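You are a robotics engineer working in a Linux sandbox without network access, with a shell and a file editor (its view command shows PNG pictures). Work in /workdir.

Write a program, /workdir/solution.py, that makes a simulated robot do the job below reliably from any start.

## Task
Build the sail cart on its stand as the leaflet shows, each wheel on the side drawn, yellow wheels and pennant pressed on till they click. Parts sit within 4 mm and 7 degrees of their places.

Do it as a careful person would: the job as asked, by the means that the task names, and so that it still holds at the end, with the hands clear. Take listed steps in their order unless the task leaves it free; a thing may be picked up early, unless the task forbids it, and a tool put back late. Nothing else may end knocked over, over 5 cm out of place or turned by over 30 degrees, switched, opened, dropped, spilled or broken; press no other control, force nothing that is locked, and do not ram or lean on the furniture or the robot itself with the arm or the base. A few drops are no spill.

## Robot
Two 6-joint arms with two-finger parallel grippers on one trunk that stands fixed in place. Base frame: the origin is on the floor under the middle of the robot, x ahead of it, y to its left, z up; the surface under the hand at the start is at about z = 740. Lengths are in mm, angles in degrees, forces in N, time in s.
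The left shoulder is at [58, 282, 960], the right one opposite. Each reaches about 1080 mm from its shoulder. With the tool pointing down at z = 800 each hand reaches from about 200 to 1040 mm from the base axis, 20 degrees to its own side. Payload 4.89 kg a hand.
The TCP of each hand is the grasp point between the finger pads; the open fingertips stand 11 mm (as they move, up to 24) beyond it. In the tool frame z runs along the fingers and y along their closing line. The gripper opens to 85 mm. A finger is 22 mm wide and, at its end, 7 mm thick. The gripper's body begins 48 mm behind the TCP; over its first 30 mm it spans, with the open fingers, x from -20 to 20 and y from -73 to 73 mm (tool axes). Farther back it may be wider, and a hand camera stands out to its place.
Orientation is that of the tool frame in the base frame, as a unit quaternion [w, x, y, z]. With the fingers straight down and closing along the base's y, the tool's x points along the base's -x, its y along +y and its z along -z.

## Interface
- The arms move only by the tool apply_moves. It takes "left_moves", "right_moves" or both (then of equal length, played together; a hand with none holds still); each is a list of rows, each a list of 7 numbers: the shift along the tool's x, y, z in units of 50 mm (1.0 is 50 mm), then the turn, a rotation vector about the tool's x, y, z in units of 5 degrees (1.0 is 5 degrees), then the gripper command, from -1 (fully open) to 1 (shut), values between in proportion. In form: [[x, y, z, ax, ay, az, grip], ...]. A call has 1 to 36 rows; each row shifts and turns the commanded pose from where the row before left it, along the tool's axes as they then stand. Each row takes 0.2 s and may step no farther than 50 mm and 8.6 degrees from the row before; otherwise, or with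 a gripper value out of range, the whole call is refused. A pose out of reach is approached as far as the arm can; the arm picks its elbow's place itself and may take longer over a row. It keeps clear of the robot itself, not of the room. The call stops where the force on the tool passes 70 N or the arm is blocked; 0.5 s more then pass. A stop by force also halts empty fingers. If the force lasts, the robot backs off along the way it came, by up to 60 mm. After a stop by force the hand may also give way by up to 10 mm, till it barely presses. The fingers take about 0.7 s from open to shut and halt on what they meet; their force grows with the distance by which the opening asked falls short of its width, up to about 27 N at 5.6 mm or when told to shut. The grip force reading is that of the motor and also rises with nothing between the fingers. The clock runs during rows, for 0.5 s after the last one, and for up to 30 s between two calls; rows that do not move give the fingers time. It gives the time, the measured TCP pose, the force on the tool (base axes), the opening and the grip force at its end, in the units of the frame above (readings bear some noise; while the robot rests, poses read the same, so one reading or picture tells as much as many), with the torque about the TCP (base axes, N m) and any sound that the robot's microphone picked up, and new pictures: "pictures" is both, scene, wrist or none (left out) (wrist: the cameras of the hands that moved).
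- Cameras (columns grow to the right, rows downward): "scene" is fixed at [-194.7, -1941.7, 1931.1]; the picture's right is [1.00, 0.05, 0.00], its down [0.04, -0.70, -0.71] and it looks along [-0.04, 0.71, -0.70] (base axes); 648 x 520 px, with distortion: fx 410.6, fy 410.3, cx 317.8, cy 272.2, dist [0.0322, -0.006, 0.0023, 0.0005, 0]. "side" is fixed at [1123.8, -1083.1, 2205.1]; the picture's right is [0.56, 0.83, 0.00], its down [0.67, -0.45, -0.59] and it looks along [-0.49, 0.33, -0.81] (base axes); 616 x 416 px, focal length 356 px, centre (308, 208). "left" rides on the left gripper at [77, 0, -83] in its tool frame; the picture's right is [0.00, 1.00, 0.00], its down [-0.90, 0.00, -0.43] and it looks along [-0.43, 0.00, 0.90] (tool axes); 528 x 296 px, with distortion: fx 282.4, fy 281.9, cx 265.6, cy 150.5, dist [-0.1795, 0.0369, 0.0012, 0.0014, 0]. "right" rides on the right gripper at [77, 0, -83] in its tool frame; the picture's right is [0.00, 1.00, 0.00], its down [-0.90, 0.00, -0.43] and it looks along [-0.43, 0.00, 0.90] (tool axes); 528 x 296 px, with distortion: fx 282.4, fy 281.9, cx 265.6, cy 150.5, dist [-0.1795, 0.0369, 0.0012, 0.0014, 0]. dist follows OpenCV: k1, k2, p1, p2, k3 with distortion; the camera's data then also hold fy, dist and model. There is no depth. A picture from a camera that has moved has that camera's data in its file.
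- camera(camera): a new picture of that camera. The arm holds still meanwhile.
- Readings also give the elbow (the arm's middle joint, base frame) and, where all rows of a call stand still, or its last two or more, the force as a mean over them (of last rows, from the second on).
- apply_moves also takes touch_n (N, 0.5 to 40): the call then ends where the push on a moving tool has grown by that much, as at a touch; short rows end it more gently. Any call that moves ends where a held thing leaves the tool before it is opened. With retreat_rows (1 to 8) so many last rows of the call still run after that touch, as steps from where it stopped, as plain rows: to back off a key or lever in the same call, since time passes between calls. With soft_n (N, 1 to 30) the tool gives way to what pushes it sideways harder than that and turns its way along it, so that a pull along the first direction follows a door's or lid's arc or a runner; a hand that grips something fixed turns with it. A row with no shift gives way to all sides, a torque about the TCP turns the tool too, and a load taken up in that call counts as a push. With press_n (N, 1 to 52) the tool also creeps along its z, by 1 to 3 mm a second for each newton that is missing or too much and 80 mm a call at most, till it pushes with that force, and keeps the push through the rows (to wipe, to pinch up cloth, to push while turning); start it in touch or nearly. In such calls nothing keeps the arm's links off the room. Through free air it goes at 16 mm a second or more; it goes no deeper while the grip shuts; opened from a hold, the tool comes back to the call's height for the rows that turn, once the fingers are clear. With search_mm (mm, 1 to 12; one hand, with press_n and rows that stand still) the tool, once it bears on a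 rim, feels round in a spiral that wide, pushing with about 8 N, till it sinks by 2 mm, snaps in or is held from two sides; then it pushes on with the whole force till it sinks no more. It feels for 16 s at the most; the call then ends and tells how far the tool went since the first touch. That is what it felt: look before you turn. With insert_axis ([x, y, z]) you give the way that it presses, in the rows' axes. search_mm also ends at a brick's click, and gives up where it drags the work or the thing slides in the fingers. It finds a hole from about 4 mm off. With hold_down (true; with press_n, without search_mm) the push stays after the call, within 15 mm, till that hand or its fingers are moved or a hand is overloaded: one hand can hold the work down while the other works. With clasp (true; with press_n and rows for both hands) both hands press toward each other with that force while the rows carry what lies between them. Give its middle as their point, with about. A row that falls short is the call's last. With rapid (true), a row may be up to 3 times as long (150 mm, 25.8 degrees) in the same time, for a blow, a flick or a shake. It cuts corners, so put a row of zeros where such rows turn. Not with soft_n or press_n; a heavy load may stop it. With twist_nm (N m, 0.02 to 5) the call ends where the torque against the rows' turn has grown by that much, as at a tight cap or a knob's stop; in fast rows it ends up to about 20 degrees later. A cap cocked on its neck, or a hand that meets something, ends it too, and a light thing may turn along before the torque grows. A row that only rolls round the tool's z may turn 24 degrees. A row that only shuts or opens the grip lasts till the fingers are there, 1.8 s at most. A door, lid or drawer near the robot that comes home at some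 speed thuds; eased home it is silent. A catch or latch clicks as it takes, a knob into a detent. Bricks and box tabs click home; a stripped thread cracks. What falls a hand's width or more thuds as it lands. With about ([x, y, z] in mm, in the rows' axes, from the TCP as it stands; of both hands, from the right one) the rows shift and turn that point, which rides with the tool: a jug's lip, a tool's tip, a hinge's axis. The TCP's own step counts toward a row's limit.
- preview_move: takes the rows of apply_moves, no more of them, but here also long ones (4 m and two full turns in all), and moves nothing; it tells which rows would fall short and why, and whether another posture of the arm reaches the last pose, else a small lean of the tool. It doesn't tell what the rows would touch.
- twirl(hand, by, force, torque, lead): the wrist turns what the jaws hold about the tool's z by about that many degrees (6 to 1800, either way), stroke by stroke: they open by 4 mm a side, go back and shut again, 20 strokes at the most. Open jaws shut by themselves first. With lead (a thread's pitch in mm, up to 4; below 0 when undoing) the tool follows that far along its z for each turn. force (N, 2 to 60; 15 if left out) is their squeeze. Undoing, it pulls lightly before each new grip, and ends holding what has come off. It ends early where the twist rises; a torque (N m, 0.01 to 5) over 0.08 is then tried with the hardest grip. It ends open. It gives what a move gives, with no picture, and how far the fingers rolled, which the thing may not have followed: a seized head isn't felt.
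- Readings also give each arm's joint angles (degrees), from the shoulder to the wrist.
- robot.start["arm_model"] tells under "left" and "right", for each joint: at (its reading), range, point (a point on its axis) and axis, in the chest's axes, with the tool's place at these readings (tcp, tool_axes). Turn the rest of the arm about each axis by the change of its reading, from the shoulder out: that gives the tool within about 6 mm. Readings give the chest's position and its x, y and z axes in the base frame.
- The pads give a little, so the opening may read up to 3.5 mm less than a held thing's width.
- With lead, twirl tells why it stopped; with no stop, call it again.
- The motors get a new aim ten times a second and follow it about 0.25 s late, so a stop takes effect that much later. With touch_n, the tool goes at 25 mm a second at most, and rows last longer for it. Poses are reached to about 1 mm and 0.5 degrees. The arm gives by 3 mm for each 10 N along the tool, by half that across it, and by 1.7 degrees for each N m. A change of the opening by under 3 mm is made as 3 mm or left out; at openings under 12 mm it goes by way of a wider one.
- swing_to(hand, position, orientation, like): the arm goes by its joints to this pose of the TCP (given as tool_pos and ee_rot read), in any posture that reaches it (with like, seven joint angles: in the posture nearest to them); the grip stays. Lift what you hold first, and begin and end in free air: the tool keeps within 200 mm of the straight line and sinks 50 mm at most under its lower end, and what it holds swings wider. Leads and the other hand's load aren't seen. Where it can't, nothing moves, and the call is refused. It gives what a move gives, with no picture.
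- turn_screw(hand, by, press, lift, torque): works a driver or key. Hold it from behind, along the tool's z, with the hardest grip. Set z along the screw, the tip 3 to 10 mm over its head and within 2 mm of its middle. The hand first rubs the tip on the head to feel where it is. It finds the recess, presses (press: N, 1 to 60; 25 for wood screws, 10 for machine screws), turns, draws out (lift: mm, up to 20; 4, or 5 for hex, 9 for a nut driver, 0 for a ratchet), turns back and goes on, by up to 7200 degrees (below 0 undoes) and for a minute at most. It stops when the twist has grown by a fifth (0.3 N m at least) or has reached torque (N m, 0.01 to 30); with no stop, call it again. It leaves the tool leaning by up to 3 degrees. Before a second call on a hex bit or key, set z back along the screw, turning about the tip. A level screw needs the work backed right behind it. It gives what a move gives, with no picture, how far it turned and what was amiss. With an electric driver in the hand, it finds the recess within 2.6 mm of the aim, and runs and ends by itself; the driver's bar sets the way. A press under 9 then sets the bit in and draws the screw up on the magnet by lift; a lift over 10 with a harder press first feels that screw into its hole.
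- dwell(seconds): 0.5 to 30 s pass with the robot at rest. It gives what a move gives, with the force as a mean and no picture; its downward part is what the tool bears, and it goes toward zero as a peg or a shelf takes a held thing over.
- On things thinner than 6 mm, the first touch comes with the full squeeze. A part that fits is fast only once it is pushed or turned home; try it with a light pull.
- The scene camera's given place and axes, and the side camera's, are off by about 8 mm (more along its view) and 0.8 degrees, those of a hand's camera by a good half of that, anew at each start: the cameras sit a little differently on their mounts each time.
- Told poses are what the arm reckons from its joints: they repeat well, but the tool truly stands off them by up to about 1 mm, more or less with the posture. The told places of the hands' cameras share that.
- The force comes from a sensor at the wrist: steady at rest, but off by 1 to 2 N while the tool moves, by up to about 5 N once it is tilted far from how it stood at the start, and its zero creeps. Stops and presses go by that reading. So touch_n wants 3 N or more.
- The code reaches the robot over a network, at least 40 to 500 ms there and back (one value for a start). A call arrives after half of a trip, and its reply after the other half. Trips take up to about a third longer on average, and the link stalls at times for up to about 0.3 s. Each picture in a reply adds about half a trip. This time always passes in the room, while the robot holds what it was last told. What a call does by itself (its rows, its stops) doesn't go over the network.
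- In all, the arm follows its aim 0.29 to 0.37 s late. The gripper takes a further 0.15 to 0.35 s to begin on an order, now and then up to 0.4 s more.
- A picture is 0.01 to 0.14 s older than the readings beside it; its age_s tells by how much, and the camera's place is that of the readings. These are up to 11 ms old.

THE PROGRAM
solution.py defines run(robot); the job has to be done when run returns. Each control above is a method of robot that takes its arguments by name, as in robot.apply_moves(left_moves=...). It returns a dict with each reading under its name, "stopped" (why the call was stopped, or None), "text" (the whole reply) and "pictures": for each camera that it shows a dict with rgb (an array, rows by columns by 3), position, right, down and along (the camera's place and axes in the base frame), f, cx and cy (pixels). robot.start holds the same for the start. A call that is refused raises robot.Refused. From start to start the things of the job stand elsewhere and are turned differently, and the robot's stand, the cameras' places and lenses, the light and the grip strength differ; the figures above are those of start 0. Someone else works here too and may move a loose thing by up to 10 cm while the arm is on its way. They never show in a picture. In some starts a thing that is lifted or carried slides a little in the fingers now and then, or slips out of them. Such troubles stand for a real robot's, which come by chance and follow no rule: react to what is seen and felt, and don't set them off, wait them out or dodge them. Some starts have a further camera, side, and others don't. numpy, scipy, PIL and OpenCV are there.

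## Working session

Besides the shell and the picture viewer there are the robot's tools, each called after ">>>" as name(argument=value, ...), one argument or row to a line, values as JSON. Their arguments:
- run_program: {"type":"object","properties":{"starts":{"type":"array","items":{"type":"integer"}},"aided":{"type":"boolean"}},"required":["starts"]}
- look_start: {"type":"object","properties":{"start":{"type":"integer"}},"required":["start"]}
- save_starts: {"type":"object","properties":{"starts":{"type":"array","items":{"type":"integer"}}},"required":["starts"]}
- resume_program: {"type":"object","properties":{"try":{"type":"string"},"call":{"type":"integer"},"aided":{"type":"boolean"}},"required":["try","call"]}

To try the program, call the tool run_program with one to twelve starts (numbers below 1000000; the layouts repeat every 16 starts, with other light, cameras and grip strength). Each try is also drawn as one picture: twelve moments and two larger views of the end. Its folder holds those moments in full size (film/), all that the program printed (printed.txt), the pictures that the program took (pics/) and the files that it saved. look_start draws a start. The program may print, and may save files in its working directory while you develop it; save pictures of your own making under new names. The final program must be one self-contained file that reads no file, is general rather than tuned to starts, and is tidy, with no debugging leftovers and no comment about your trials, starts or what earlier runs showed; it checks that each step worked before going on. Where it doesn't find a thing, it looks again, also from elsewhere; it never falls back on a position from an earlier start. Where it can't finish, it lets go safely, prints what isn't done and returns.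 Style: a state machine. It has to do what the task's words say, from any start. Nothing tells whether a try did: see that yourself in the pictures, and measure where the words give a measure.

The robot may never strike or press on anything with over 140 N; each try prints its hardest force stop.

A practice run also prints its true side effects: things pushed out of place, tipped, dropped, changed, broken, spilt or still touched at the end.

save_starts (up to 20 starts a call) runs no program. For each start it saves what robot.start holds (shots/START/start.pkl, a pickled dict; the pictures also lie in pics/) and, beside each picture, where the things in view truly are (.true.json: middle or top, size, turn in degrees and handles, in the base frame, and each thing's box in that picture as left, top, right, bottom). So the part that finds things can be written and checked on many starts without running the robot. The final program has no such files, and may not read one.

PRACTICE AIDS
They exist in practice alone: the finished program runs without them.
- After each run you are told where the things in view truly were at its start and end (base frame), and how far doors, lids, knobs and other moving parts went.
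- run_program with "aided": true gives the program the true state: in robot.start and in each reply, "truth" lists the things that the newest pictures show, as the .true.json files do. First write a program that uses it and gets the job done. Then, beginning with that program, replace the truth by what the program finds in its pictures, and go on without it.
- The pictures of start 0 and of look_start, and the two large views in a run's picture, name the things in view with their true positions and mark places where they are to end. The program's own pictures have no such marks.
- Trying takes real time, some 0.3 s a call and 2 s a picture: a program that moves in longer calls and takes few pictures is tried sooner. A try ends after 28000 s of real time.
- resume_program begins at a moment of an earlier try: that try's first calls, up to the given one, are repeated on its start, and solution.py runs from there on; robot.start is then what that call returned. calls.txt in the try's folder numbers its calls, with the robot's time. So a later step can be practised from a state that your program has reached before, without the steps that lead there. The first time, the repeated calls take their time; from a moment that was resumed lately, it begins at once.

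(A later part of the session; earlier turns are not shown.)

```bash
cd /workdir; cat src/1_geo.py src/2_models.py src/3_kin.py
```

```text
"""Builds the sail cart as its leaflet shows: axles, beads, yellow wheels, seat, nose, mast, sail, pennant.

Every thing is modelled by convex pieces. The hand cameras are calibrated on the chassis, and the models are
fitted to the edges in their pictures. A planner picks grasps, hand-overs and paths that keep clear of the rest.
The state machine at the end of the file runs the steps and checks each. Lengths are in mm, angles in degrees.
"""
from collections import namedtuple
from functools import cached_property, lru_cache
from itertools import islice, product

import cv2
import numpy as np
from scipy.spatial import ConvexHull
from scipy.spatial.transform import Rotation

# ---------------------------------------------------------------- geometry

X, Y, Z = np.eye(3)


def norm(v):
    return np.linalg.norm(v, axis=-1)


def unit(v):
    return np.asarray(v, float) / (norm(v)[..., None] + 1e-12)


def angle(a, b):
    return np.degrees(np.arccos(np.clip((unit(a) * unit(b)).sum(-1), -1, 1)))


def turn(axis, degrees):
    return Rotation.from_rotvec(np.multiply.outer(degrees, axis), degrees=True).as_matrix()


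def turn_onto(a, b):
    """The least turn that takes the direction a to b."""
    axis = np.cross(a, b)
    return turn(unit(axis if norm(axis) > 1e-6 else np.cross(a, (0.6, 0.8, 0.1))), angle(a, b))


def rotvec(R):
    return Rotation.from_matrix(R).as_rotvec(degrees=True)


def pose(position=(0, 0, 0), rotation=np.eye(3)):
    """One pose, or a stack of them, as 4 x 4 matrices."""
    T = np.zeros(np.broadcast_shapes(np.shape(position)[:-1], np.shape(rotation)[:-2]) + (4, 4))
    T[..., :3, :3], T[..., :3, 3], T[..., 3, 3] = rotation, position, 1
    return T


def inv(T):
    return np.linalg.inv(T)


def apply(T, points):
    points = np.asarray(points, float)
    if points.ndim == 1:
        return T[..., :3, :3] @ points + T[..., :3, 3]
    return points @ np.swapaxes(T[..., :3, :3], -1, -2) + T[..., None, :3, 3]


def twist(v):
    """The pose for three shifts and three turns."""
    return pose(v[:3], turn(v[3:], 1))


def untwist(T):
    return np.concatenate([T[..., :3, 3], rotvec(T[..., :3, :3])], -1)


def box(x, y, z):
    return np.array([[a, b, c] for a in x for b in y for c in z], float)


def ring(radius, z, n):
    a = np.arange(n) * 2 * np.pi / n
    radius *= 2 / (1 + np.cos(np.pi / n))
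    return np.c_[radius * np.cos(a), radius * np.sin(a), np.full(n, z)]


def lathe(n, *profile):
    return np.vstack([ring(radius, z, n) for radius, z in profile])


def rectangle(x, y, z):
    return box(x, y, [z])[[0, 1, 3, 2]]


class Solid:
    """A convex piece of a thing: its corners, face planes and edges."""

    def __init__(self, points, colour=None, grain=3.):
        hull = ConvexHull(points)
        planes = hull.equations
        face = (np.abs(planes[:, None] - planes[None]).max(2) < 1e-5).argmax(1)
        self.colour, self.grain, self.volume = colour, grain, hull.volume
        self.points, self.planes = points[hull.vertices], planes[np.unique(face)]
        self.low, self.high = points.min(0), points.max(0)
        self.middle, self.radius = (self.low + self.high) / 2, norm(self.high - self.low) / 2
        self.edges = np.array([[*points[np.delete(hull.simplices[i], k)], planes[i, :3], planes[j, :3]]
                               for i, near in enumerate(hull.neighbors) for k, j in enumerate(near)
                               if i < j and face[i] != face[j]])

    def heights(self, points):
        return points @ self.planes[:, :3].T + self.planes[:, 3]

    @cached_property
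    def cloud(self):
        """Points all over the surface."""
        axes = [np.arange(a + 0.4, b + self.grain / 2, self.grain) for a, b in zip(self.low, self.high)]
        grid = np.stack(np.meshgrid(*axes), -1).reshape(-1, 3)
        heights = self.heights(grid)
        grid -= self.planes[heights.argmax(1), :3] * heights.max(1)[:, None]
        grid = grid[(np.abs(heights.max(1)) < self.grain / 2) & (self.heights(grid).max(1) < 0.05)]
        lines = [np.linspace(a, b, int(norm(b - a) / self.grain) + 2)[1:-1] for a, b, m, n in self.edges if m @ n < 0.8]
        return np.vstack([self.points, grid, *lines])

    def hides(self, eye, points, margin):
        """Which of the points the piece, grown by margin, hides from the eye."""
        sight, centre = points - eye, self.middle - eye
        nearest = np.clip(sight @ centre / (sight * sight).sum(1), 0, 1)[:, None] * sight
        hidden = norm(nearest - centre) < self.radius + 2 * max(margin, 0)
        if hidden.any():
            a, b = self.heights(eye) - margin, self.heights(points[hidden]) - margin
            t = a / (a - b + 1e-12)
            enter, leave = np.where(b < a, t, 0).max(1), np.where(b >= a, t, 1).min(1)
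            hidden[hidden] = (enter > 0) & (enter < np.minimum(leave, 1))
        return hidden


class Shape:
    """Convex pieces, and the rims of holes as (outline, face normal)."""

    def __init__(self, solids, rims=()):
        self.solids, self.rims = solids, rims
        self.middles, self.radii = np.array([s.middle for s in solids]), np.array([s.radius for s in solids])
        edges = [solid.edges for solid in solids]
        edges += [[[a, b, n, n] for a, b in zip(line, np.roll(line, 1, 0))] for line, n in rims]
        self.owner = np.concatenate([np.full(len(e), i) for i, e in enumerate(edges)])
        self.edges = np.vstack(edges)
        self.sharp = ((self.edges[:, 2] * self.edges[:, 3]).sum(1) < 0.8) | (self.owner >= len(solids))
        self.points = np.vstack([solid.points for solid in solids])
        self.low, self.high = self.points.min(0), self.points.max(0)
        self.middle, self.radius = (self.low + self.high) / 2, norm(self.high - self.low) / 2

    @cached_property
    def cloud(self):
        return np.vstack([solid.cloud for solid in self.solids])

    def gaps(self, points, cap):
        """How far each point is outside the shape (never more than it truly is), up to cap."""
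        result = np.full(len(points), float(cap))
        near = np.flatnonzero(((points > self.low - cap) & (points < self.high + cap)).all(1))
        for solid in self.solids if len(near) else ():
            outside = norm(np.maximum(np.maximum(solid.low - points[near], points[near] - solid.high), 0))
            close, outside = near[outside < cap], outside[outside < cap]
            gap = np.maximum(solid.heights(points[close]).max(1), np.where(outside > 0, outside, -np.inf))
            result[close] = np.minimum(result[close], gap)
        return result

    def visible(self, eye, spacing):
        """Points on the edges seen from the eye: place, edge direction, outward side (of outlines), piece."""
        a, b, n0, n1 = self.edges.transpose(1, 0, 2)
        sight = eye - (a + b) / 2
        f0, f1 = (n0 * unit(sight)).sum(1), (n1 * unit(sight)).sum(1)
        outline = (f0 > 0) != (f1 > 0)
        keep = np.flatnonzero(outline | (self.sharp & (np.minimum(f0, f1) > 0.12)))
        seen = norm(np.cross(b - a, sight)) / norm(sight) ** 2
        count = np.round(seen[keep] / spacing + 0.3).astype(int)
        e = np.repeat(keep, count)
        along = (np.arange(len(e)) - np.repeat(np.cumsum(count) - count, count) + 0.5) / np.repeat(count, count)
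        points = a[e] + (b - a)[e] * along[:, None]
        free = np.ones(len(e), bool)
        for i, solid in enumerate(self.solids):
            free &= (self.owner[e] == i) | ~solid.hides(eye, points, -0.1)
        e = e[free]
        return points[free], unit(b - a)[e], (n0 + n1)[e] * outline[e, None], self.owner[e]


def gaps(points, bodies, cap=20.):
    """How far each point is from the nearest of the bodies, given as (shape, pose), up to cap."""
    flat = points.reshape(-1, 3)
    result = np.full(len(flat), float(cap))
    for shape, T in bodies:
        result = np.minimum(result, shape.gaps((flat - T[:3, 3]) @ T[:3, :3], cap))
    return result.reshape(points.shape[:-1])


def clearance(shape, poses, bodies, cap=6.):
    """The least gap, up to cap, between the bodies and a shape at each of its poses; coarse pieces count as nearer."""
    least = np.full(len(poses), float(cap))
    for body, T in bodies:
        local = inv(T) @ poses
        middles = apply(local, shape.middles)
        near = norm(np.maximum(np.maximum(body.low - middles, middles - body.high), 0)) < shape.radii + cap + 6
        for i in np.flatnonzero(near.any(0)):
            solid, which = shape.solids[i], near[:, i] & (least > -3)
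            points, allowance = apply(local[which], solid.cloud), (solid.grain - 3) / 1.5
            gap = body.gaps(points.reshape(-1, 3), cap + allowance).reshape(points.shape[:2]).min(1) - allowance
            least[which] = np.minimum(least[which], gap)
    return least


def hidden(eye, points, bodies, margin=0.):
    """Which of the points the bodies hide from the eye."""
    result = np.zeros(len(points), bool)
    for shape, T in bodies:
        back = inv(T)
        local_eye, local = apply(back, eye), apply(back, points)
        for solid in shape.solids:
            result |= solid.hides(local_eye, local, margin)
    return result


# ---------------------------------------------------------------- the hand, the board and the parts

TABLE_Z, BOARD_Z, DECK_Z = 740., 751., 799.
CAMERA = pose((77, 0, -83), turn(Y, -25.5) @ turn(Z, 90))
DOWN = turn(Y, 180)
ACROSS = turn(X, -90)


def fingertip(opening):
    """How far the fingertips stand beyond the TCP."""
    return np.sqrt(57.3 ** 2 - (opening / 2 - 5.1) ** 2) - 32.8


def link(half_width, radius, *joints):
    return np.vstack([ring(radius, 0, 8)[:, [2, 0, 1]] + (x, y, z) for y, z in joints for x in (-half_width, half_width)])


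@lru_cache(None)
def pads(opening):
    h, t = opening / 2, fingertip(opening)
    return Shape([Solid(box((-11, 11), (s * h, s * (h + 6.7)), (t - 37.5, t))) for s in (-1, 1)])


@lru_cache(None)
def knuckles(opening):
    h, t = opening / 2, fingertip(opening)
    crank = np.radians(34) - np.arcsin((h - 5.1) / 57.3)
    drive = (30.6 + 31.7 * np.cos(crank), 31.7 * np.sin(crank) - 83.5)
    pieces = [(box((-7.5, 7.5), (h + 6.7, h + 13.5), (t - 40, t - 4)), 3.),
              (link(14, 6.5, (h + 7.7, t - 45), (h + 25.6, t - 50.8), drive, (30.6, -83.5)), 6.),
              (link(19.5, 6, (h + 7.7, t - 45), (13.2, -77.5)), 6.)]
    return Shape([Solid(points * (1, s, 1), grain=grain) for points, grain in pieces for s in (-1, 1)])


HOUSING = [Solid(np.vstack([box((-20, 20), (-20, 20), [-48]), box((-20, 20), (-43, 43), (-72, -95))]), grain=6.),
           Solid(lathe(12, (39, -82), (40, -200)), grain=12.),
           Solid(box((-57, -35), (-20, 20), (-123, -82)), grain=8.),
           Solid(apply(CAMERA, box((-18, 18), (-14, 14), (-33, -4))), grain=6.),
           Solid(link(6, 6, (35, -124), (78, -104))[:, [1, 0, 2]], grain=8.)]


@lru_cache(None)
def gripper(opening):
    return Shape(pads(opening).solids + knuckles(opening).solids + HOUSING)


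def spread(width, room=7):
    """The opening with which the fingers go round a thing of this width."""
    return int(max(round(width + 2 * room), 16))


# The cart's frame lies in the middle of the deck's top, x towards the nose, y to the yellow wheels' side.
AXLE_X, AXLE_Z, SEAT_X, NOSE_X, MAST_X, MAST_Z = (60., -60.), -18., -50., 68., 18., -10.
DECK = Solid(box((-90, 90), (-22, 22), (-12, 0)), 'wood')
SOCKET = Solid(box((6, 30), (-12, 12), (0, 12)), 'brown')
TUBES = [Solid(lathe(20, (6.5, -28), (6.5, 28)) @ ACROSS.T + (x, 0, AXLE_Z), 'teal') for x in AXLE_X]
CHASSIS = Shape([DECK, SOCKET, *TUBES],
                [(rectangle((13.75, 22.25), (-4.25, 4.25), 12), Z), (rectangle((-60.3, -39.7), (-5.25, 5.25), 0), Z),
                 (rectangle((62.75, 73.25), (-10.3, 10.3), 0), Z)])
STAND = Shape([Solid(box((-40, 40), (-30, 30), (-48, -7)), 'wood')])
CHASSIS_ON_STAND = Shape(CHASSIS.solids + STAND.solids, CHASSIS.rims)
BOARD = Shape([Solid(box((-420, 420), (-170, 170), (-59, -48)))])
TABLE = Shape([Solid(box((-640, 640), (-210, 600), (-100, -59)))])
HOLDERS = Shape([Solid(box((173, 207), (-94, -66), (-48, -38)), 'wood'), Solid(box((256, 284), (-97, -63), (-48, -38)), 'wood'),
                 Solid(box((177, 203), (87, 113), (-48, -27)), 'wood')])
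PINS = Shape([Solid(box((x - r, x + r), (y - r, y + r), (-48, top)), 'wood')
              for x, y, r, top in [(355, -80, 2.5, -41), (-297, 30, 2.5, -41), (-350, 30, 2.5, -41), (310, 70, 4, -20)]])
LABEL = Shape([Solid(box((-57, 57), (-168, -145), (-49, -47.9)), 'white')])
LEAFLET = Shape([Solid(np.vstack([box((-350, 350), (190, 450), [-59]), box((-350, 350), (300, 370), [210])]))])
WALL = Shape([Solid(box((-760, -635), (-900, 600), (-100, 700)))])


Grasp = namedtuple('Grasp', 'tool width opening cost fit_cost family')


class Kind:
    """A kind of part: its shape, the colour to find it by, how it goes in, and where it may be gripped.

    It goes in by travel along its own z, and mouth is the point that meets its partner first. A site is (middle of
    the contact, closing axis, width, cost to carry by, cost to fit by, holds), and a hold is (how far the contact
    is behind the fingertips, how far off the pads' middle, cost).
    """

    def __init__(self, name, shape, colour, travel=0., mouth=0., sites=(), turns=1):
        self.name, self.shape, self.colour, self.sites, self.is_round = name, shape, colour, sites, turns > 4
        self.travel, self.mouth = travel, mouth * Z
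        self.spins = pose(rotation=turn(Z, np.arange(turns) * 360 / turns))
        self.colours = sorted({solid.colour for solid in shape.solids} - {None})
        self.points = shape.cloud[::len(shape.cloud) // 30]
        self.centre = np.average([s.points.mean(0) for s in shape.solids], 0, [s.volume for s in shape.solids])

    @cached_property
    def rests(self):
        """The directions, in the part's frame, that can point up while it lies still; upright comes first."""
        hull, ups = Solid(self.shape.points), [Z]
        heights = hull.heights(self.centre)
        for plane, height in sorted(zip(hull.planes, heights), key=lambda face: -face[1]):
            up = -plane[:3]
            up = np.array([np.hypot(*up[:2]), 0, up[2]]) if self.is_round else up
            if hull.heights(self.centre - plane[:3] * height).max() < 0.3 and angle(ups, up).min() > 14:
                ups.append(up)
        return np.array(ups)

    @cached_property
    def grasps(self):
        """The ways to grip the part, leaving out those that differ only by one of its spins."""
        found = []
        for site, (middle, closing, width, carry_cost, fit_cost, holds) in enumerate(self.sites):
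            closing = unit(closing)
            first = unit(np.cross(closing, X if abs(closing[1]) > 0.5 else Y))
            for y in (closing,) if len(self.spins) > 1 and not closing[2] else (closing, -closing):
                for z in turn(y, np.arange(0, 360, 15)) @ first:
                    x = np.cross(y, z)
                    for depth, offset, cost in holds:
                        for side in {offset, -offset}:
                            G = pose(middle - z * (fingertip(width) - depth) - x * side, np.c_[x, y, z])
                            cloud = apply(inv(G), self.shape.cloud)
                            if (gripper(round(width + 3.4)).gaps(cloud, 2).min() > 1.2 and all(
                                    gripper(spread(width)).gaps(cloud + Z * back, 3).min() > 2 for back in (0, 15, 30))):
                                found.append(Grasp(G, round(width), spread(width), carry_cost + cost, fit_cost, (site, depth, offset)))
        return found


def sail_panels():
    x = np.array([-9.4, -0.3, 5.5, 8.5, 8.5, 5.5, -0.3, -9.4])
    low, high = np.linspace(-62.3, 62.3, 8), np.linspace(-44.1, 44.1, 8)
    return [Solid(np.array([[x[k] - t, y[k], z] for k in (i, i + 1) for t in (0, 1.2) for y, z in ((low, 3.5), (high, 100.3))]),
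                  'blue' if i % 2 else None) for i in range(7)]


NEVER, AWKWARD = np.inf, 4.
RIM_HOLDS, END_HOLDS, DEEP_HOLD = [(4.5, 0, 0.4), (9, 0, 0), (4.5, 6, 0.8)], [(3, 0, 0), (7, 8.5, 0), (5, 8.5, 0.3)], [(12, 0, 0)]
CART = Kind('chassis', CHASSIS_ON_STAND, 'wood')
AXLE = Kind('axle', Shape([Solid(lathe(36, (25.8, 0.2), (25.8, 12.4)), 'red'), Solid(lathe(20, (6.8, 12.4), (6.8, 25)), 'red'),
                           Solid(lathe(12, (2.5, 25), (2.5, 104)), 'wood')]), 'red', 78.5, 104,
            [((0, 0, 6.3), Y, 52, 0, 0, RIM_HOLDS), *[((0, 0, z), Y, 5, cost, NEVER, DEEP_HOLD) for z, cost in ((48, 0), (68, 0), (88, 0.5))]], 24)
BEAD = Kind('bead', Shape([Solid(lathe(20, (6.9, 0.4), (6.9, 11.6)), 'white')], [(ring(2.8, 0.4, 12), -Z), (ring(2.8, 11.6, 12), Z)]),
            'white', -22, 0,
            [((0, 0, 6), Y, 14, 0, 0, [(4.5, 0, 0.2), (8, 0, 0), (4.5, 6, 0.6)]), *[((0, 0, z), Y, 14, 0.5, 0, END_HOLDS) for z in (2.5, 9.5)],
             *[((0, 0, 6), (0, y, z), width, AWKWARD, NEVER, [(2, 7, 0)]) for y, z, width in ((0, 1, 12), (1, 2, 16), (1, -2, 16), (2, 1, 17), (2, -1, 17))]], 24)
WHEEL = Kind('yellow wheel', Shape([Solid(lathe(36, (25.9, 0.3), (25.9, 12.7)), 'yellow')], [(ring(2.85, 0.3, 12), -Z)]), 'yellow', -9.5, 0,
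             [((0, 0, 6.5), Y, 52, 0, 0, RIM_HOLDS), ((17, 0, 6.5), Z, 13, 0.1, NEVER, [(7, 0, 0)])], 24)
SEAT = Kind('seat', Shape([Solid(box((-18, 18), (-17, 17), (0, 11.7)), 'green'), Solid(box((-10, 10), (-5, 5), (-8.7, 0)), 'green'),
                           Solid(np.vstack([box((-17.7, -10.9), (-17, 17), [11.7]), box((-24, -17.4), (-17, 17), [38])]), 'green')]),
            'green', -9, -9,
            [((-3, 0, 7), Y, 34, 0, 0, [(4.5, 0, 0), (9, 0, 0)]), ((-18.3, 0, 28), (0.97, 0, 0.24), 6.5, 0.6, 0.3, [(8, 0, 0)]),
             ((-17.5, 0, 26), Y, 34, 1.2, 0.3, [(6, 0, 0)]), ((8, 0, 1.5), Z, 20.5, 1.5, NEVER, [(6, 0, 0)])])
NOSE = Kind('nose', Shape([Solid(np.vstack([box((-16, 7.8), (-19, 19), (0, 18)), box([34.2], (-5, 5), (0, 4.7))]), 'purple'),
                           Solid(box((-4.9, 4.9), (-10, 10), (-9, 0)), 'purple')]), 'purple', -9, -9,
            [((-3, 0, 9), Y, 38, 0, 0, [(6, 0, 0), (11, 0, 0.1)]), ((0, 0, 4.5), Z, 27, 1, NEVER, [(8, 0, 0)]),
             ((9.1, 0, 2.5), X, 50, 3, NEVER, [(5, 0, 0)]), ((0, 0, -5), Y, 20, 1.5, NEVER, [(3, 0, 0), (8, 8, 0)]),
             *[((-4, 0, 9), (0, 38, z), 42, AWKWARD, NEVER, [(6, 0, 0)]) for z in (-18, 18)]])
MAST = Kind('mast', Shape([Solid(np.vstack([box((-4, 4), (-4, 4), (0, 166.5)), box((-3, 3), (-3, 3), [169.8])]), 'timber'),
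                           Solid(box((-8, 8), (-8, 8), (36, 47)), 'timber'), Solid(lathe(12, (1.95, 169.8), (1.95, 178)), 'timber')]),
            'timber', MAST_Z - 12, 0,
            [((0, 0, z), Y, 8, cost, 0, [*DEEP_HOLD, (4, 0, 1.5)]) for z, cost in ((16, 1), (70, 0), (105, 0), (150, 0.2))], 4)
SAIL = Kind('sail', Shape([Solid(box((-7.5, 7.5), (-7.5, 7.5), (0, 120)), 'wood'), *sail_panels()],
                          [(rectangle((-4.4, 4.4), (-4.4, 4.4), 120), Z), (rectangle((-4.4, 4.4), (-4.4, 4.4), 0), -Z)]), 'blue', -131, 0,
            [((0, 0, 112), Y, 15, 0, 0, [(9, 0, 0), (6, 4, 0.3), (12, 4, 0.1)]), ((0, 0, 112), X, 15, 0.3, 0, [(9, 0, 0), (6, 4, 0.3)]),
             *[((-3, 0, z), Y, 15, 1, 0, [(5, 0, 0)]) for z in (30, 70)]])
PENNANT = Kind('pennant', Shape([Solid(lathe(20, (6.9, 0), (6.9, 17), (3.8, 20)), 'orange'),
                                 Solid(np.array([[x, y, z] for y in (-1, 1) for x, z in ((6, 3.5), (6, 18), (32.5, 11))], float), 'orange')],
                                [(ring(2.3, 0, 12), -Z)]), 'orange', -8, 0,
               [((0, 0, 10), Z, 20, 0.5, NEVER, [(4, 0, 0), (4, 5, 0.1)]),
                ((0, 0, 10), Y, 14, 0, 0, [(6, 0, 0), (6, 4.5, 0.2)]), ((15, 0, 11), Y, 2, 0.4, 0, [(5.5, 0, 0), (8, 5.5, 0)])])
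HOMES = {SAIL: pose((310, 70, -48), turn(Z, -90)), MAST: pose((190, 100, -48))}
PRESSES = [Grasp(pose(rotation=turn(axis, slant)) @ pose(np.sign(slant) * np.array(edge) - fingertip(0) * Z), 0, 0, 0.5 * (abs(slant) > 50), 0, slant)
           for axis, edge, slants in [(Y, (11, 0, 0), (0, -30, 30, -45, 45, -60, 60, -75, 75, -90, 90)),
                                      *[(X, (x, -6.7, 0), (-90, 90, -60, 60)) for x in (-9, 9)]] for slant in slants]
BEAD.spins = np.vstack([BEAD.spins, BEAD.spins @ pose((0, 0, 12), DOWN)])


# ---------------------------------------------------------------- the arms' kinematics

SIDE = {'left': 1, 'right': -1}
OTHER = {'left': 'right', 'right': 'left'}
UPPER_ARM, FOREARM, WRIST_LINK, WRIST_OFFSET, HAND_LENGTH = 425., 392., 100., 134., 242.
JOINT_LOW, JOINT_HIGH = np.array([-100, -60, 16, 15, 18, -171]), np.array([60, 105, 155, 262, 144, 171])


def shoulder(hand):
    return np.array([60., 420. * SIDE[hand], 960.])


def joints_for(hand, T):
    """The six joint angles for tool poses; a pose out of reach gives a straight elbow."""
    s, x, z = SIDE[hand], T[..., :3, 0], T[..., :3, 2]
    w = T[..., :3, 3] - HAND_LENGTH * z - shoulder(hand)
    out = np.sqrt(np.maximum(w[..., 0] ** 2 + w[..., 1] ** 2 - WRIST_OFFSET ** 2, 1))
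    heading = np.arctan2(w[..., 1], w[..., 0]) + s * np.arctan2(WRIST_OFFSET, out)
    ahead = np.stack([np.cos(heading), np.sin(heading), 0 * heading], -1)
    across = np.cross(Z, ahead)
    wrist = unit(np.cross(z, across))
    r, h = out - WRIST_LINK * (wrist * ahead).sum(-1), w[..., 2] - WRIST_LINK * wrist[..., 2]
    elbow = np.arccos(np.clip((r * r + h * h - UPPER_ARM ** 2 - FOREARM ** 2) / (2 * UPPER_ARM * FOREARM), -1, 1))
    lift = np.arctan2(r, h) - np.arctan2(FOREARM * np.sin(elbow), UPPER_ARM + FOREARM * np.cos(elbow))
    pitch = lift + elbow - np.arctan2(-wrist[..., 2], (wrist * ahead).sum(-1))
    swing = np.pi / 2 + np.arcsin(np.clip(s * (z * across).sum(-1), -1, 1))
    roll = np.arctan2(s * (np.cross(wrist, x) * z).sum(-1), -(wrist * x).sum(-1))
    return np.degrees(np.stack([-s * heading, lift, elbow, pitch, swing, roll], -1))


def arm_at(hand, joints):
    """Tool poses for joint angles, and the corners of the arm's chain from the shoulder to the wrist."""
    s = SIDE[hand]
    base, lift, elbow, pitch, swing, roll = np.moveaxis(np.radians(joints), -1, 0)[..., None]
    ahead = np.cos(base) * X - s * np.sin(base) * Y
    across = np.cross(Z, ahead)
    wrist = np.cos(lift + elbow - pitch) * ahead - np.sin(lift + elbow - pitch) * Z
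    z = np.sin(swing) * np.cross(across, wrist) - s * np.cos(swing) * across
    x = -np.cos(roll) * wrist + s * np.sin(roll) * np.cross(z, wrist)
    inward = -s * WRIST_OFFSET * across
    chain = np.cumsum(np.stack([shoulder(hand) + inward, UPPER_ARM * (np.sin(lift) * ahead + np.cos(lift) * Z), -inward,
                                FOREARM * (np.sin(lift + elbow) * ahead + np.cos(lift + elbow) * Z), inward,
                                WRIST_LINK * wrist], -2), -2)
    return pose(chain[..., 5, :] + HAND_LENGTH * z, np.stack([x, np.cross(z, x), z], -1)), chain


def strain(hand, T):
    """A cost that grows as tool poses come near the joints' limits, and is infinite beyond them."""
    joints = joints_for(hand, T)
    slack = np.minimum(joints - JOINT_LOW, JOINT_HIGH - joints)
    return np.where((slack > 0).all(-1), (np.maximum(1 - slack / 22, 0) ** 2).sum(-1), np.inf)


def arm_balls(hand, T):
    """Centres and radii of balls that cover the arm, up to the gripper, for tool poses."""
    chain = arm_at(hand, joints_for(hand, T))[1]
    chain = np.concatenate([chain, apply(T, [[0, 0, -200]])], -2)
    links = [(0, 1, 11, 60), (0, 1, 3, 62), (0, 1, 11, 48), (-0.1, 1, 4, 47), (-0.2, 1, 4, 47), (-0.6, 1, 3, 46)]
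    centres = [chain[..., i, None, :] + np.linspace(a, b, n)[:, None] * (chain[..., i + 1, None, :] - chain[..., i, None, :])
               for i, (a, b, n, _) in enumerate(links)]
    return np.concatenate(centres, -2), np.concatenate([np.full(n, float(r)) for _, _, n, r in links])
```

```bash
cd /workdir; cat src/5_world.py
```

```text
# ---------------------------------------------------------------- what is where, and the ways between

class Trouble(Exception):
    """A step went otherwise than planned; the state machine looks again and goes on from there."""


class Part:
    """A part, with its goal in the cart's frame and the part that it goes on, if any.

    Its place is in the frame of its carrier: the room, a hand or the cart. While it is lost, last_seen is its last known pose.
    """

    def __init__(self, kind, goal, base=None):
        self.kind, self.goal, self.base = kind, goal, base
        self.carrier = self.place = self.last_seen = self.grasp = None
        self.clicked = self.done = False

    @property
    def pose(self):
        return self.place if self.carrier is None or self.place is None else self.carrier.pose @ self.place

    @property
    def centre(self):
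        return apply(self.pose, self.kind.centre)

    @property
    def points(self):
        return apply(self.pose, self.kind.points)

    def put(self, T, carrier=None):
        self.carrier, self.place = carrier, T if carrier is None else inv(carrier.pose) @ T
        self.last_seen = None

    def lose(self):
        self.last_seen = self.pose if self.last_seen is None else self.last_seen
        self.carrier = self.place = None


class Hand:
    """A hand: its measured pose, the pose and the grip it was last told, its camera, and where it backs off to in trouble."""

    def __init__(self, name, reading):
        self.name, self.camera, self.order, self.refuge = name, Camera(), -1., None
        self.home = pose((340, 400 * SIDE[name], 1200), DOWN)
        self.read(reading)
        self.aim = self.pose

    def read(self, reading):
        w, *xyz = reading[self.name + '_ee_rot']
        self.pose = pose(reading[self.name + '_tool_pos'] + self.camera.offset, Rotation.from_quat([*xyz, w]).as_matrix())
        self.opening, self.force = reading[self.name + '_opening'], np.array(reading[self.name + '_wrist_force'])

    def rows(self, poses):
        """The rows of apply_moves that lead through these poses."""
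        steps = untwist(inv(np.array([self.aim, *poses[:-1]])) @ np.array(poses)) / (50, 50, 50, 5, 5, 5)
        return [[*step, self.order] for step in steps.tolist()]

    @property
    def shape(self):
        return gripper(round(np.clip(self.opening, 0, 85)))


class Cart:
    """The chassis, which lies loose on its stand, and the stand's own pose."""

    def __init__(self, T):
        self.kind, self.pose, self.stand = CART, T, T

    @property
    def creep(self):
        """How far the chassis has slid forward on the stand."""
        return (inv(self.stand) @ self.pose)[0, 3]


def line(A, B, count):
    """Poses from just after A to B, moving and turning evenly."""
    s = np.linspace(0, 1, count + 1)[1:]
    return pose(A[:3, 3] + np.outer(s, B[:3, 3] - A[:3, 3]), A[:3, :3] @ turn(rotvec(A[:3, :3].T @ B[:3, :3]), s))


def leg(hand, A, B, stride):
    """Rows from A to B, straight in position; a wide turn goes the way that the joints would take it."""
    joints = joints_for(hand.name, np.stack([A, B]))
    length, swing = norm(B[:3, 3] - A[:3, 3]), norm(rotvec(A[:3, :3].T @ B[:3, :3]))
    count = int(max(length / stride, swing / 7, np.abs(joints[1] - joints[0]).max() / 9)) + 1
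    poses = line(A, B, count)
    while swing > 30 or abs(joints[1, 5] - joints[0, 5]) > 150:
        poses = line(A, B, count)
        poses[:-1, :3, :3] = arm_at(hand.name, np.linspace(*joints, count + 1)[1:-1])[0][:, :3, :3]
        if norm(untwist(inv(np.vstack([[A], poses[:-1]])) @ poses)[:, 3:]).max() < 8:
            break
        count += 2
    return poses


def upright(T, axis):
    """A pose's rotation, tilted so that its z lies along the axis."""
    return turn_onto(T[:3, 2], axis) @ T[:3, :3]


def alike(kind, T, reference):
    """Of the poses in which a kind looks as it does at T, the one turned least from the reference."""
    options = T @ kind.spins
    T = options[np.einsum('nij,ij->n', options[:, :3, :3], reference[:3, :3]).argmax()]
    return pose(T[:3, 3], upright(reference, T[:3, 2])) if kind.is_round else T


def level(T):
    """A pose of the chassis, laid flat on the stand."""
    return pose((*T[:2, 3], DECK_Z), turn(Z, rotvec(T[:3, :3])[2]))


def moved(T, shift):
    return pose(T[..., :3, 3] + shift, T[..., :3, :3])


def backed(T, distance):
    """Tool poses drawn back along the fingers."""
    return T @ pose(np.multiply.outer(distance, -Z))


def detours(hand, start, goal):
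    """Yields lists of poses to go by on the way from the start to the goal, the lowest and simplest first."""
    def raised(T, rise):
        return moved(T, Z * max(min(start[2, 3], goal[2, 3]) + rise - T[2, 3], 0))

    yield []
    for rise in 25, 60, 100, 150, 210, 280:
        yield [raised(start, rise), raised(goal, rise)]
    out, back_in = [T if np.isinf(strain(hand.name, backed(T, 40))) else backed(T, 40) for T in (start, goal)]
    for rise in 0, 60, 150, 260:
        A, B = raised(out, rise), raised(back_in, rise)
        half = leg(hand, A, B, 20)
        for shift in (0, 0, 80), (-120, 0, 30), (-60, 130 * SIDE[hand.name], 60), (-220, 100 * SIDE[hand.name], 120):
            yield [out, A, moved(half[len(half) // 2], shift), B, back_in]
        for middle in pose(A[:3, 3], B[:3, :3]), pose(B[:3, 3], A[:3, :3]), hand.home:
            yield [A, middle, B]
    chance = np.random.default_rng(0)
    for _ in range(25):
        A, B = [moved(T, chance.normal((-30, 0, 40), 50)) for T in (out, back_in)]
        if np.isfinite(strain(hand.name, np.stack([A, B]))).all():
            yield [out, A, B, back_in]


UNSEEN = Shape([Solid(box((-640, 640), (-210, 300), (-59, 64)))])
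SIGHTS = np.array([turn(Z, around) @ turn(X, 180 - tilt) @ turn(Z, roll) for tilt in (0, 18, 33, 47, 60, 72, 82)
                   for around in np.arange(0, 360, 18 if tilt else 360) for roll in np.arange(0, 360, 24)])


class World:
    """The hands, the cart and the parts; tells what is in the way and plans paths and views."""

    def __init__(self, start):
        self.hands = self.left, self.right = [Hand(name, start) for name in SIDE]
        self.cart, self.surveyed, self.setbacks, self.leeway = None, False, 0, 0.
        axles, mast = [Part(AXLE, pose((x, -53.5, AXLE_Z), ACROSS)) for x in AXLE_X], Part(MAST, pose((MAST_X, 0, MAST_Z)))
        self.parts = axles + [Part(kind, axle.goal @ pose(z * Z), axle) for kind, z in ((BEAD, 82), (WHEEL, 94.5)) for axle in axles]
        self.parts += [Part(SEAT, pose((SEAT_X, 0, 0))), Part(NOSE, pose((NOSE_X, 0, 0))), mast]
        self.parts += [Part(kind, mast.goal @ pose(z * Z), mast) for kind, z in ((SAIL, 48.2), (PENNANT, 169.5))]

    def target(self, part):
        """Where a part belongs, given where the cart and the part that it goes on now are."""
        if not part.base or part.base.carrier is not self.cart:
            return self.cart.pose @ part.goal
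        T = part.base.pose @ inv(part.base.goal) @ part.goal
        if part.kind is BEAD:
            T = moved(T, T[:3, 2] * self.misfit(part.base)[0])
        if part.kind is not SAIL:
            T[:3, :3] = upright(self.cart.pose @ part.goal, T[:3, 2])
        return T

    def misfit(self, part):
        """How far a part is short of its target, how far beside the way to it, and by how much it is turned."""
        target = self.target(part)
        error = untwist(inv(target) @ alike(part.kind, part.pose, target))
        return -error[2] * np.sign(part.kind.travel), norm(error[:2]), norm(error[3:])

    def whim(self, shape):
        """Small random costs that grow with the setbacks, so that a plan that failed is not made again and again."""
        return 0.5 * min(self.setbacks, 4) * np.random.default_rng(self.setbacks).random(shape)

    def other(self, hand):
        return self.right if hand is self.left else self.left

    def held(self, hand):
        return next((part for part in self.parts if part.carrier is hand), None)

    def loose(self):
        return [part for part in self.parts if part.carrier is None and part.place is not None]

    def things(self, *but):
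        """The bodies that stand on the board, save the given parts (or the cart)."""
        found = [(shape, self.cart.stand) for shape in (HOLDERS, PINS, STAND, LABEL)]
        found += [(CHASSIS, self.cart.pose)] * (self.cart not in but)
        return found + [(part.kind.shape, part.pose) for part in self.parts if part.place is not None and part not in but]

    def obstacles(self, *but):
        """The things and the room; the leaflet may stand anywhere in its shape, which gives way to a part that lies there."""
        room = [(shape, self.cart.stand) for shape in [BOARD, TABLE, WALL] + [UNSEEN] * (not self.surveyed)]
        unsure = [part for part in self.parts if part.kind in HOMES and (part.place is None or part.last_seen is not None)]
        haunts = [(part.kind.shape, self.haunt(part)) for part in unsure]
        return room + [(LEAFLET, self.cart.stand @ pose(self.leeway * Y))] + haunts + self.things(*but)

    def haunt(self, part):
        """Where a missing mast or sail may stand: in its holder, or beneath where it was last seen, on the cart or the board."""
        T, target = self.cart.stand @ HOMES[part.kind] if part.last_seen is None else part.last_seen, self.target(part)
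        return target if norm((T - target)[:2, 3]) < 8 else moved(T, Z * (BOARD_Z - apply(T, part.kind.shape.points)[:, 2].min()))

    def floors(self, place):
        """The heights of what a part near this place may rest on."""
        offset = np.abs(apply(inv(self.cart.stand), place))[:2]
        inside, by_deck = np.min((420, 170) - offset), (offset < (130, 70)).all()
        return [BOARD_Z] * int(inside > -20) + [TABLE_Z] * int(inside < 20) + [DECK_Z] * int(by_deck)

    def grounded(self, kind, T):
        """The pose of a loose part, brought onto the floor that it all but rests on."""
        gap = min(apply(T, kind.shape.points)[:, 2].min() - self.floors(T[:3, 3]), key=abs)
        return moved(T, Z * (np.clip(gap, -0.3, 0.4) - gap)) if abs(gap) < 2.5 else T

    def room(self, hand, poses, shape, bodies, load=None, beside=()):
        """The least gap at each tool pose between the bodies and the gripper, its arm and its load, given as (shape, grip).

        beside lists where the other arm's gripper stands, as (shape, pose). The arms keep well clear of each other.
        """
        least = np.where(np.isfinite(strain(hand.name, poses)), 6., -9.)
        balls, radii = arm_balls(hand.name, poses)
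        least = np.minimum(least, (gaps(balls, bodies, 80) - radii).min(1) - 6)
        for other in beside:
            theirs, their_radii = arm_balls(OTHER[hand.name], other[1])
            least = np.minimum(least, (norm(balls[:, :, None] - theirs) - radii[:, None] - their_radii).min((1, 2)) - 33)
            least = np.minimum(least, (gaps(balls, [other], 100) - radii).min(1) - 18)
            least = np.minimum(least, (gaps(apply(inv(poses), theirs), [(shape, np.eye(4))], 100) - their_radii).min(1) - 18)
        for mover, offset in [(shape, np.eye(4))] + [load] * bool(load):
            left = least > -3
            least[left] = np.minimum(least[left], clearance(mover, poses[left] @ offset, [*bodies, *beside]))
        return least

    def can_follow(self, hand, path):
        return True

    def room_now(self, hand, poses):
        """The gaps for a hand as it is, with its load, and with the other arm where it stands."""
        part, other = self.held(hand), self.other(hand)
        return self.room(hand, poses, hand.shape, self.obstacles(part), part and (part.kind.shape, part.place), [(other.shape, other.pose)])

    def route(self, hand, goal, berth=5.):
        """Rows that take the hand to the goal, as low as may be, keeping this far from things; None if there is no way."""
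        start, stride = hand.aim, 30 if self.held(hand) else 45
        ends, known = self.room_now(hand, np.stack([start, goal])), {}
        if ends[1] < 0:
            return None

        def free(poses):
            """Near its ends a path may be as tight as they are."""
            away = np.stack([norm(poses[:, :3, 3] - T[:3, 3]) + norm(rotvec(T[:3, :3].T @ poses[:, :3, :3])) for T in (start, goal)], 1)
            return (self.room_now(hand, poses) > np.minimum((ends + 0.06 * away).min(1) - 0.7, berth)).all()

        def rows(A, B):
            key = A.tobytes() + B.tobytes()
            if key not in known:
                poses = leg(hand, A, B, stride)
                fine = np.vstack([line(a, b, 4) for a, b in zip([A, *poses], poses)])
                smooth = np.abs(np.diff(joints_for(hand.name, fine), axis=0)).max() < 10
                known[key] = [*poses, B] if smooth and free(poses) and free(fine) else None
            return known[key]

        ways = ([(A, B) for A, B in zip([start, *way], [*way, goal]) if not np.allclose(A, B)] for way in detours(hand, start, goal))
        paths = ([T for A, B in legs for T in rows(A, B)] for legs in ways if all(rows(A, B) for A, B in legs))
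        return next((path for path in islice(paths, 4) if self.can_follow(hand, path)), None)

    def way_to_view(self, hand, points, subjects, wish, distances):
        """Rows to a pose from which the hand's camera sees the points; wish gives camera poses their cost."""
        mount, target = hand.camera.mount.value, (points.min(0) + points.max(0)) / 2
        views = np.vstack([pose(target - SIGHTS[:, :, 2] * distance, SIGHTS @ turn(X, -7)) for distance in distances])
        tools = views @ inv(mount)
        travel = np.abs(joints_for(hand.name, tools) - joints_for(hand.name, hand.aim))
        cost = wish(views) + strain(hand.name, tools) + travel @ (1, 1, 1, 1, 1, 0.5) / 500 + self.whim(len(views))
        other = self.other(hand)
        bodies = [*self.things(*subjects), (other.shape, other.pose)]
        own = [(hand.shape, np.eye(4))] + [(part.kind.shape, part.place) for part in self.parts if part.carrier is hand]
        order = np.argsort(cost)[:np.isfinite(cost).sum()]
        blocked, ranked = {}, []
        for batch in np.array_split(order, len(order) // 100 + 1):
            if ranked and len(batch) and cost[batch[0]] > min(ranked)[0] and len(ranked) > 8:
                break
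            for i in batch[self.room_now(hand, tools[batch]) > 5] if len(batch) else ():
                key = views[i, :3, 3].round().tobytes()
                if key not in blocked:
                    blocked[key] = hidden(views[i, :3, 3], points, bodies)
                local = apply(inv(views[i]), points)
                unseen = blocked[key] | (np.abs(local[:, :2]) > local[:, 2:] * (0.95, 0.5)).any(1)
                unseen |= hidden(mount[:3, 3], apply(mount, local), own)
                ranked.append((cost[i] + 6 * unseen.mean(), i))
        for berth in 5, 1.5:
            for _, i in sorted(ranked)[:8]:
                path = self.route(hand, tools[i], berth)
                if path is not None:
                    return path


def novelty(target, pictures, axis=None):
    """A wish for views that tell most about the target's place (across the axis) beyond what the pictures tell."""
    def evidence(eyes):
        sight = unit(target - eyes)
        return (np.eye(3) - sight[..., None] * sight[..., None, :]) * (170 / norm(target - eyes))[..., None, None] ** 2

    def wish(views):
        eyes = views[:, :3, 3]
        repeats = sum(3 * np.exp(-(angle(eyes - target, picture.eye - target) / 20) ** 2) for picture in pictures)
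        return 2 * np.log(np.trace(matters @ inv(known + evidence(eyes)), axis1=1, axis2=2)) + repeats

    known = sum((evidence(picture.eye) for picture in pictures), 0.08 * np.eye(3))
    matters = np.eye(3) if axis is None else np.eye(3) - 0.9 * np.outer(axis, axis)
    return wish
```

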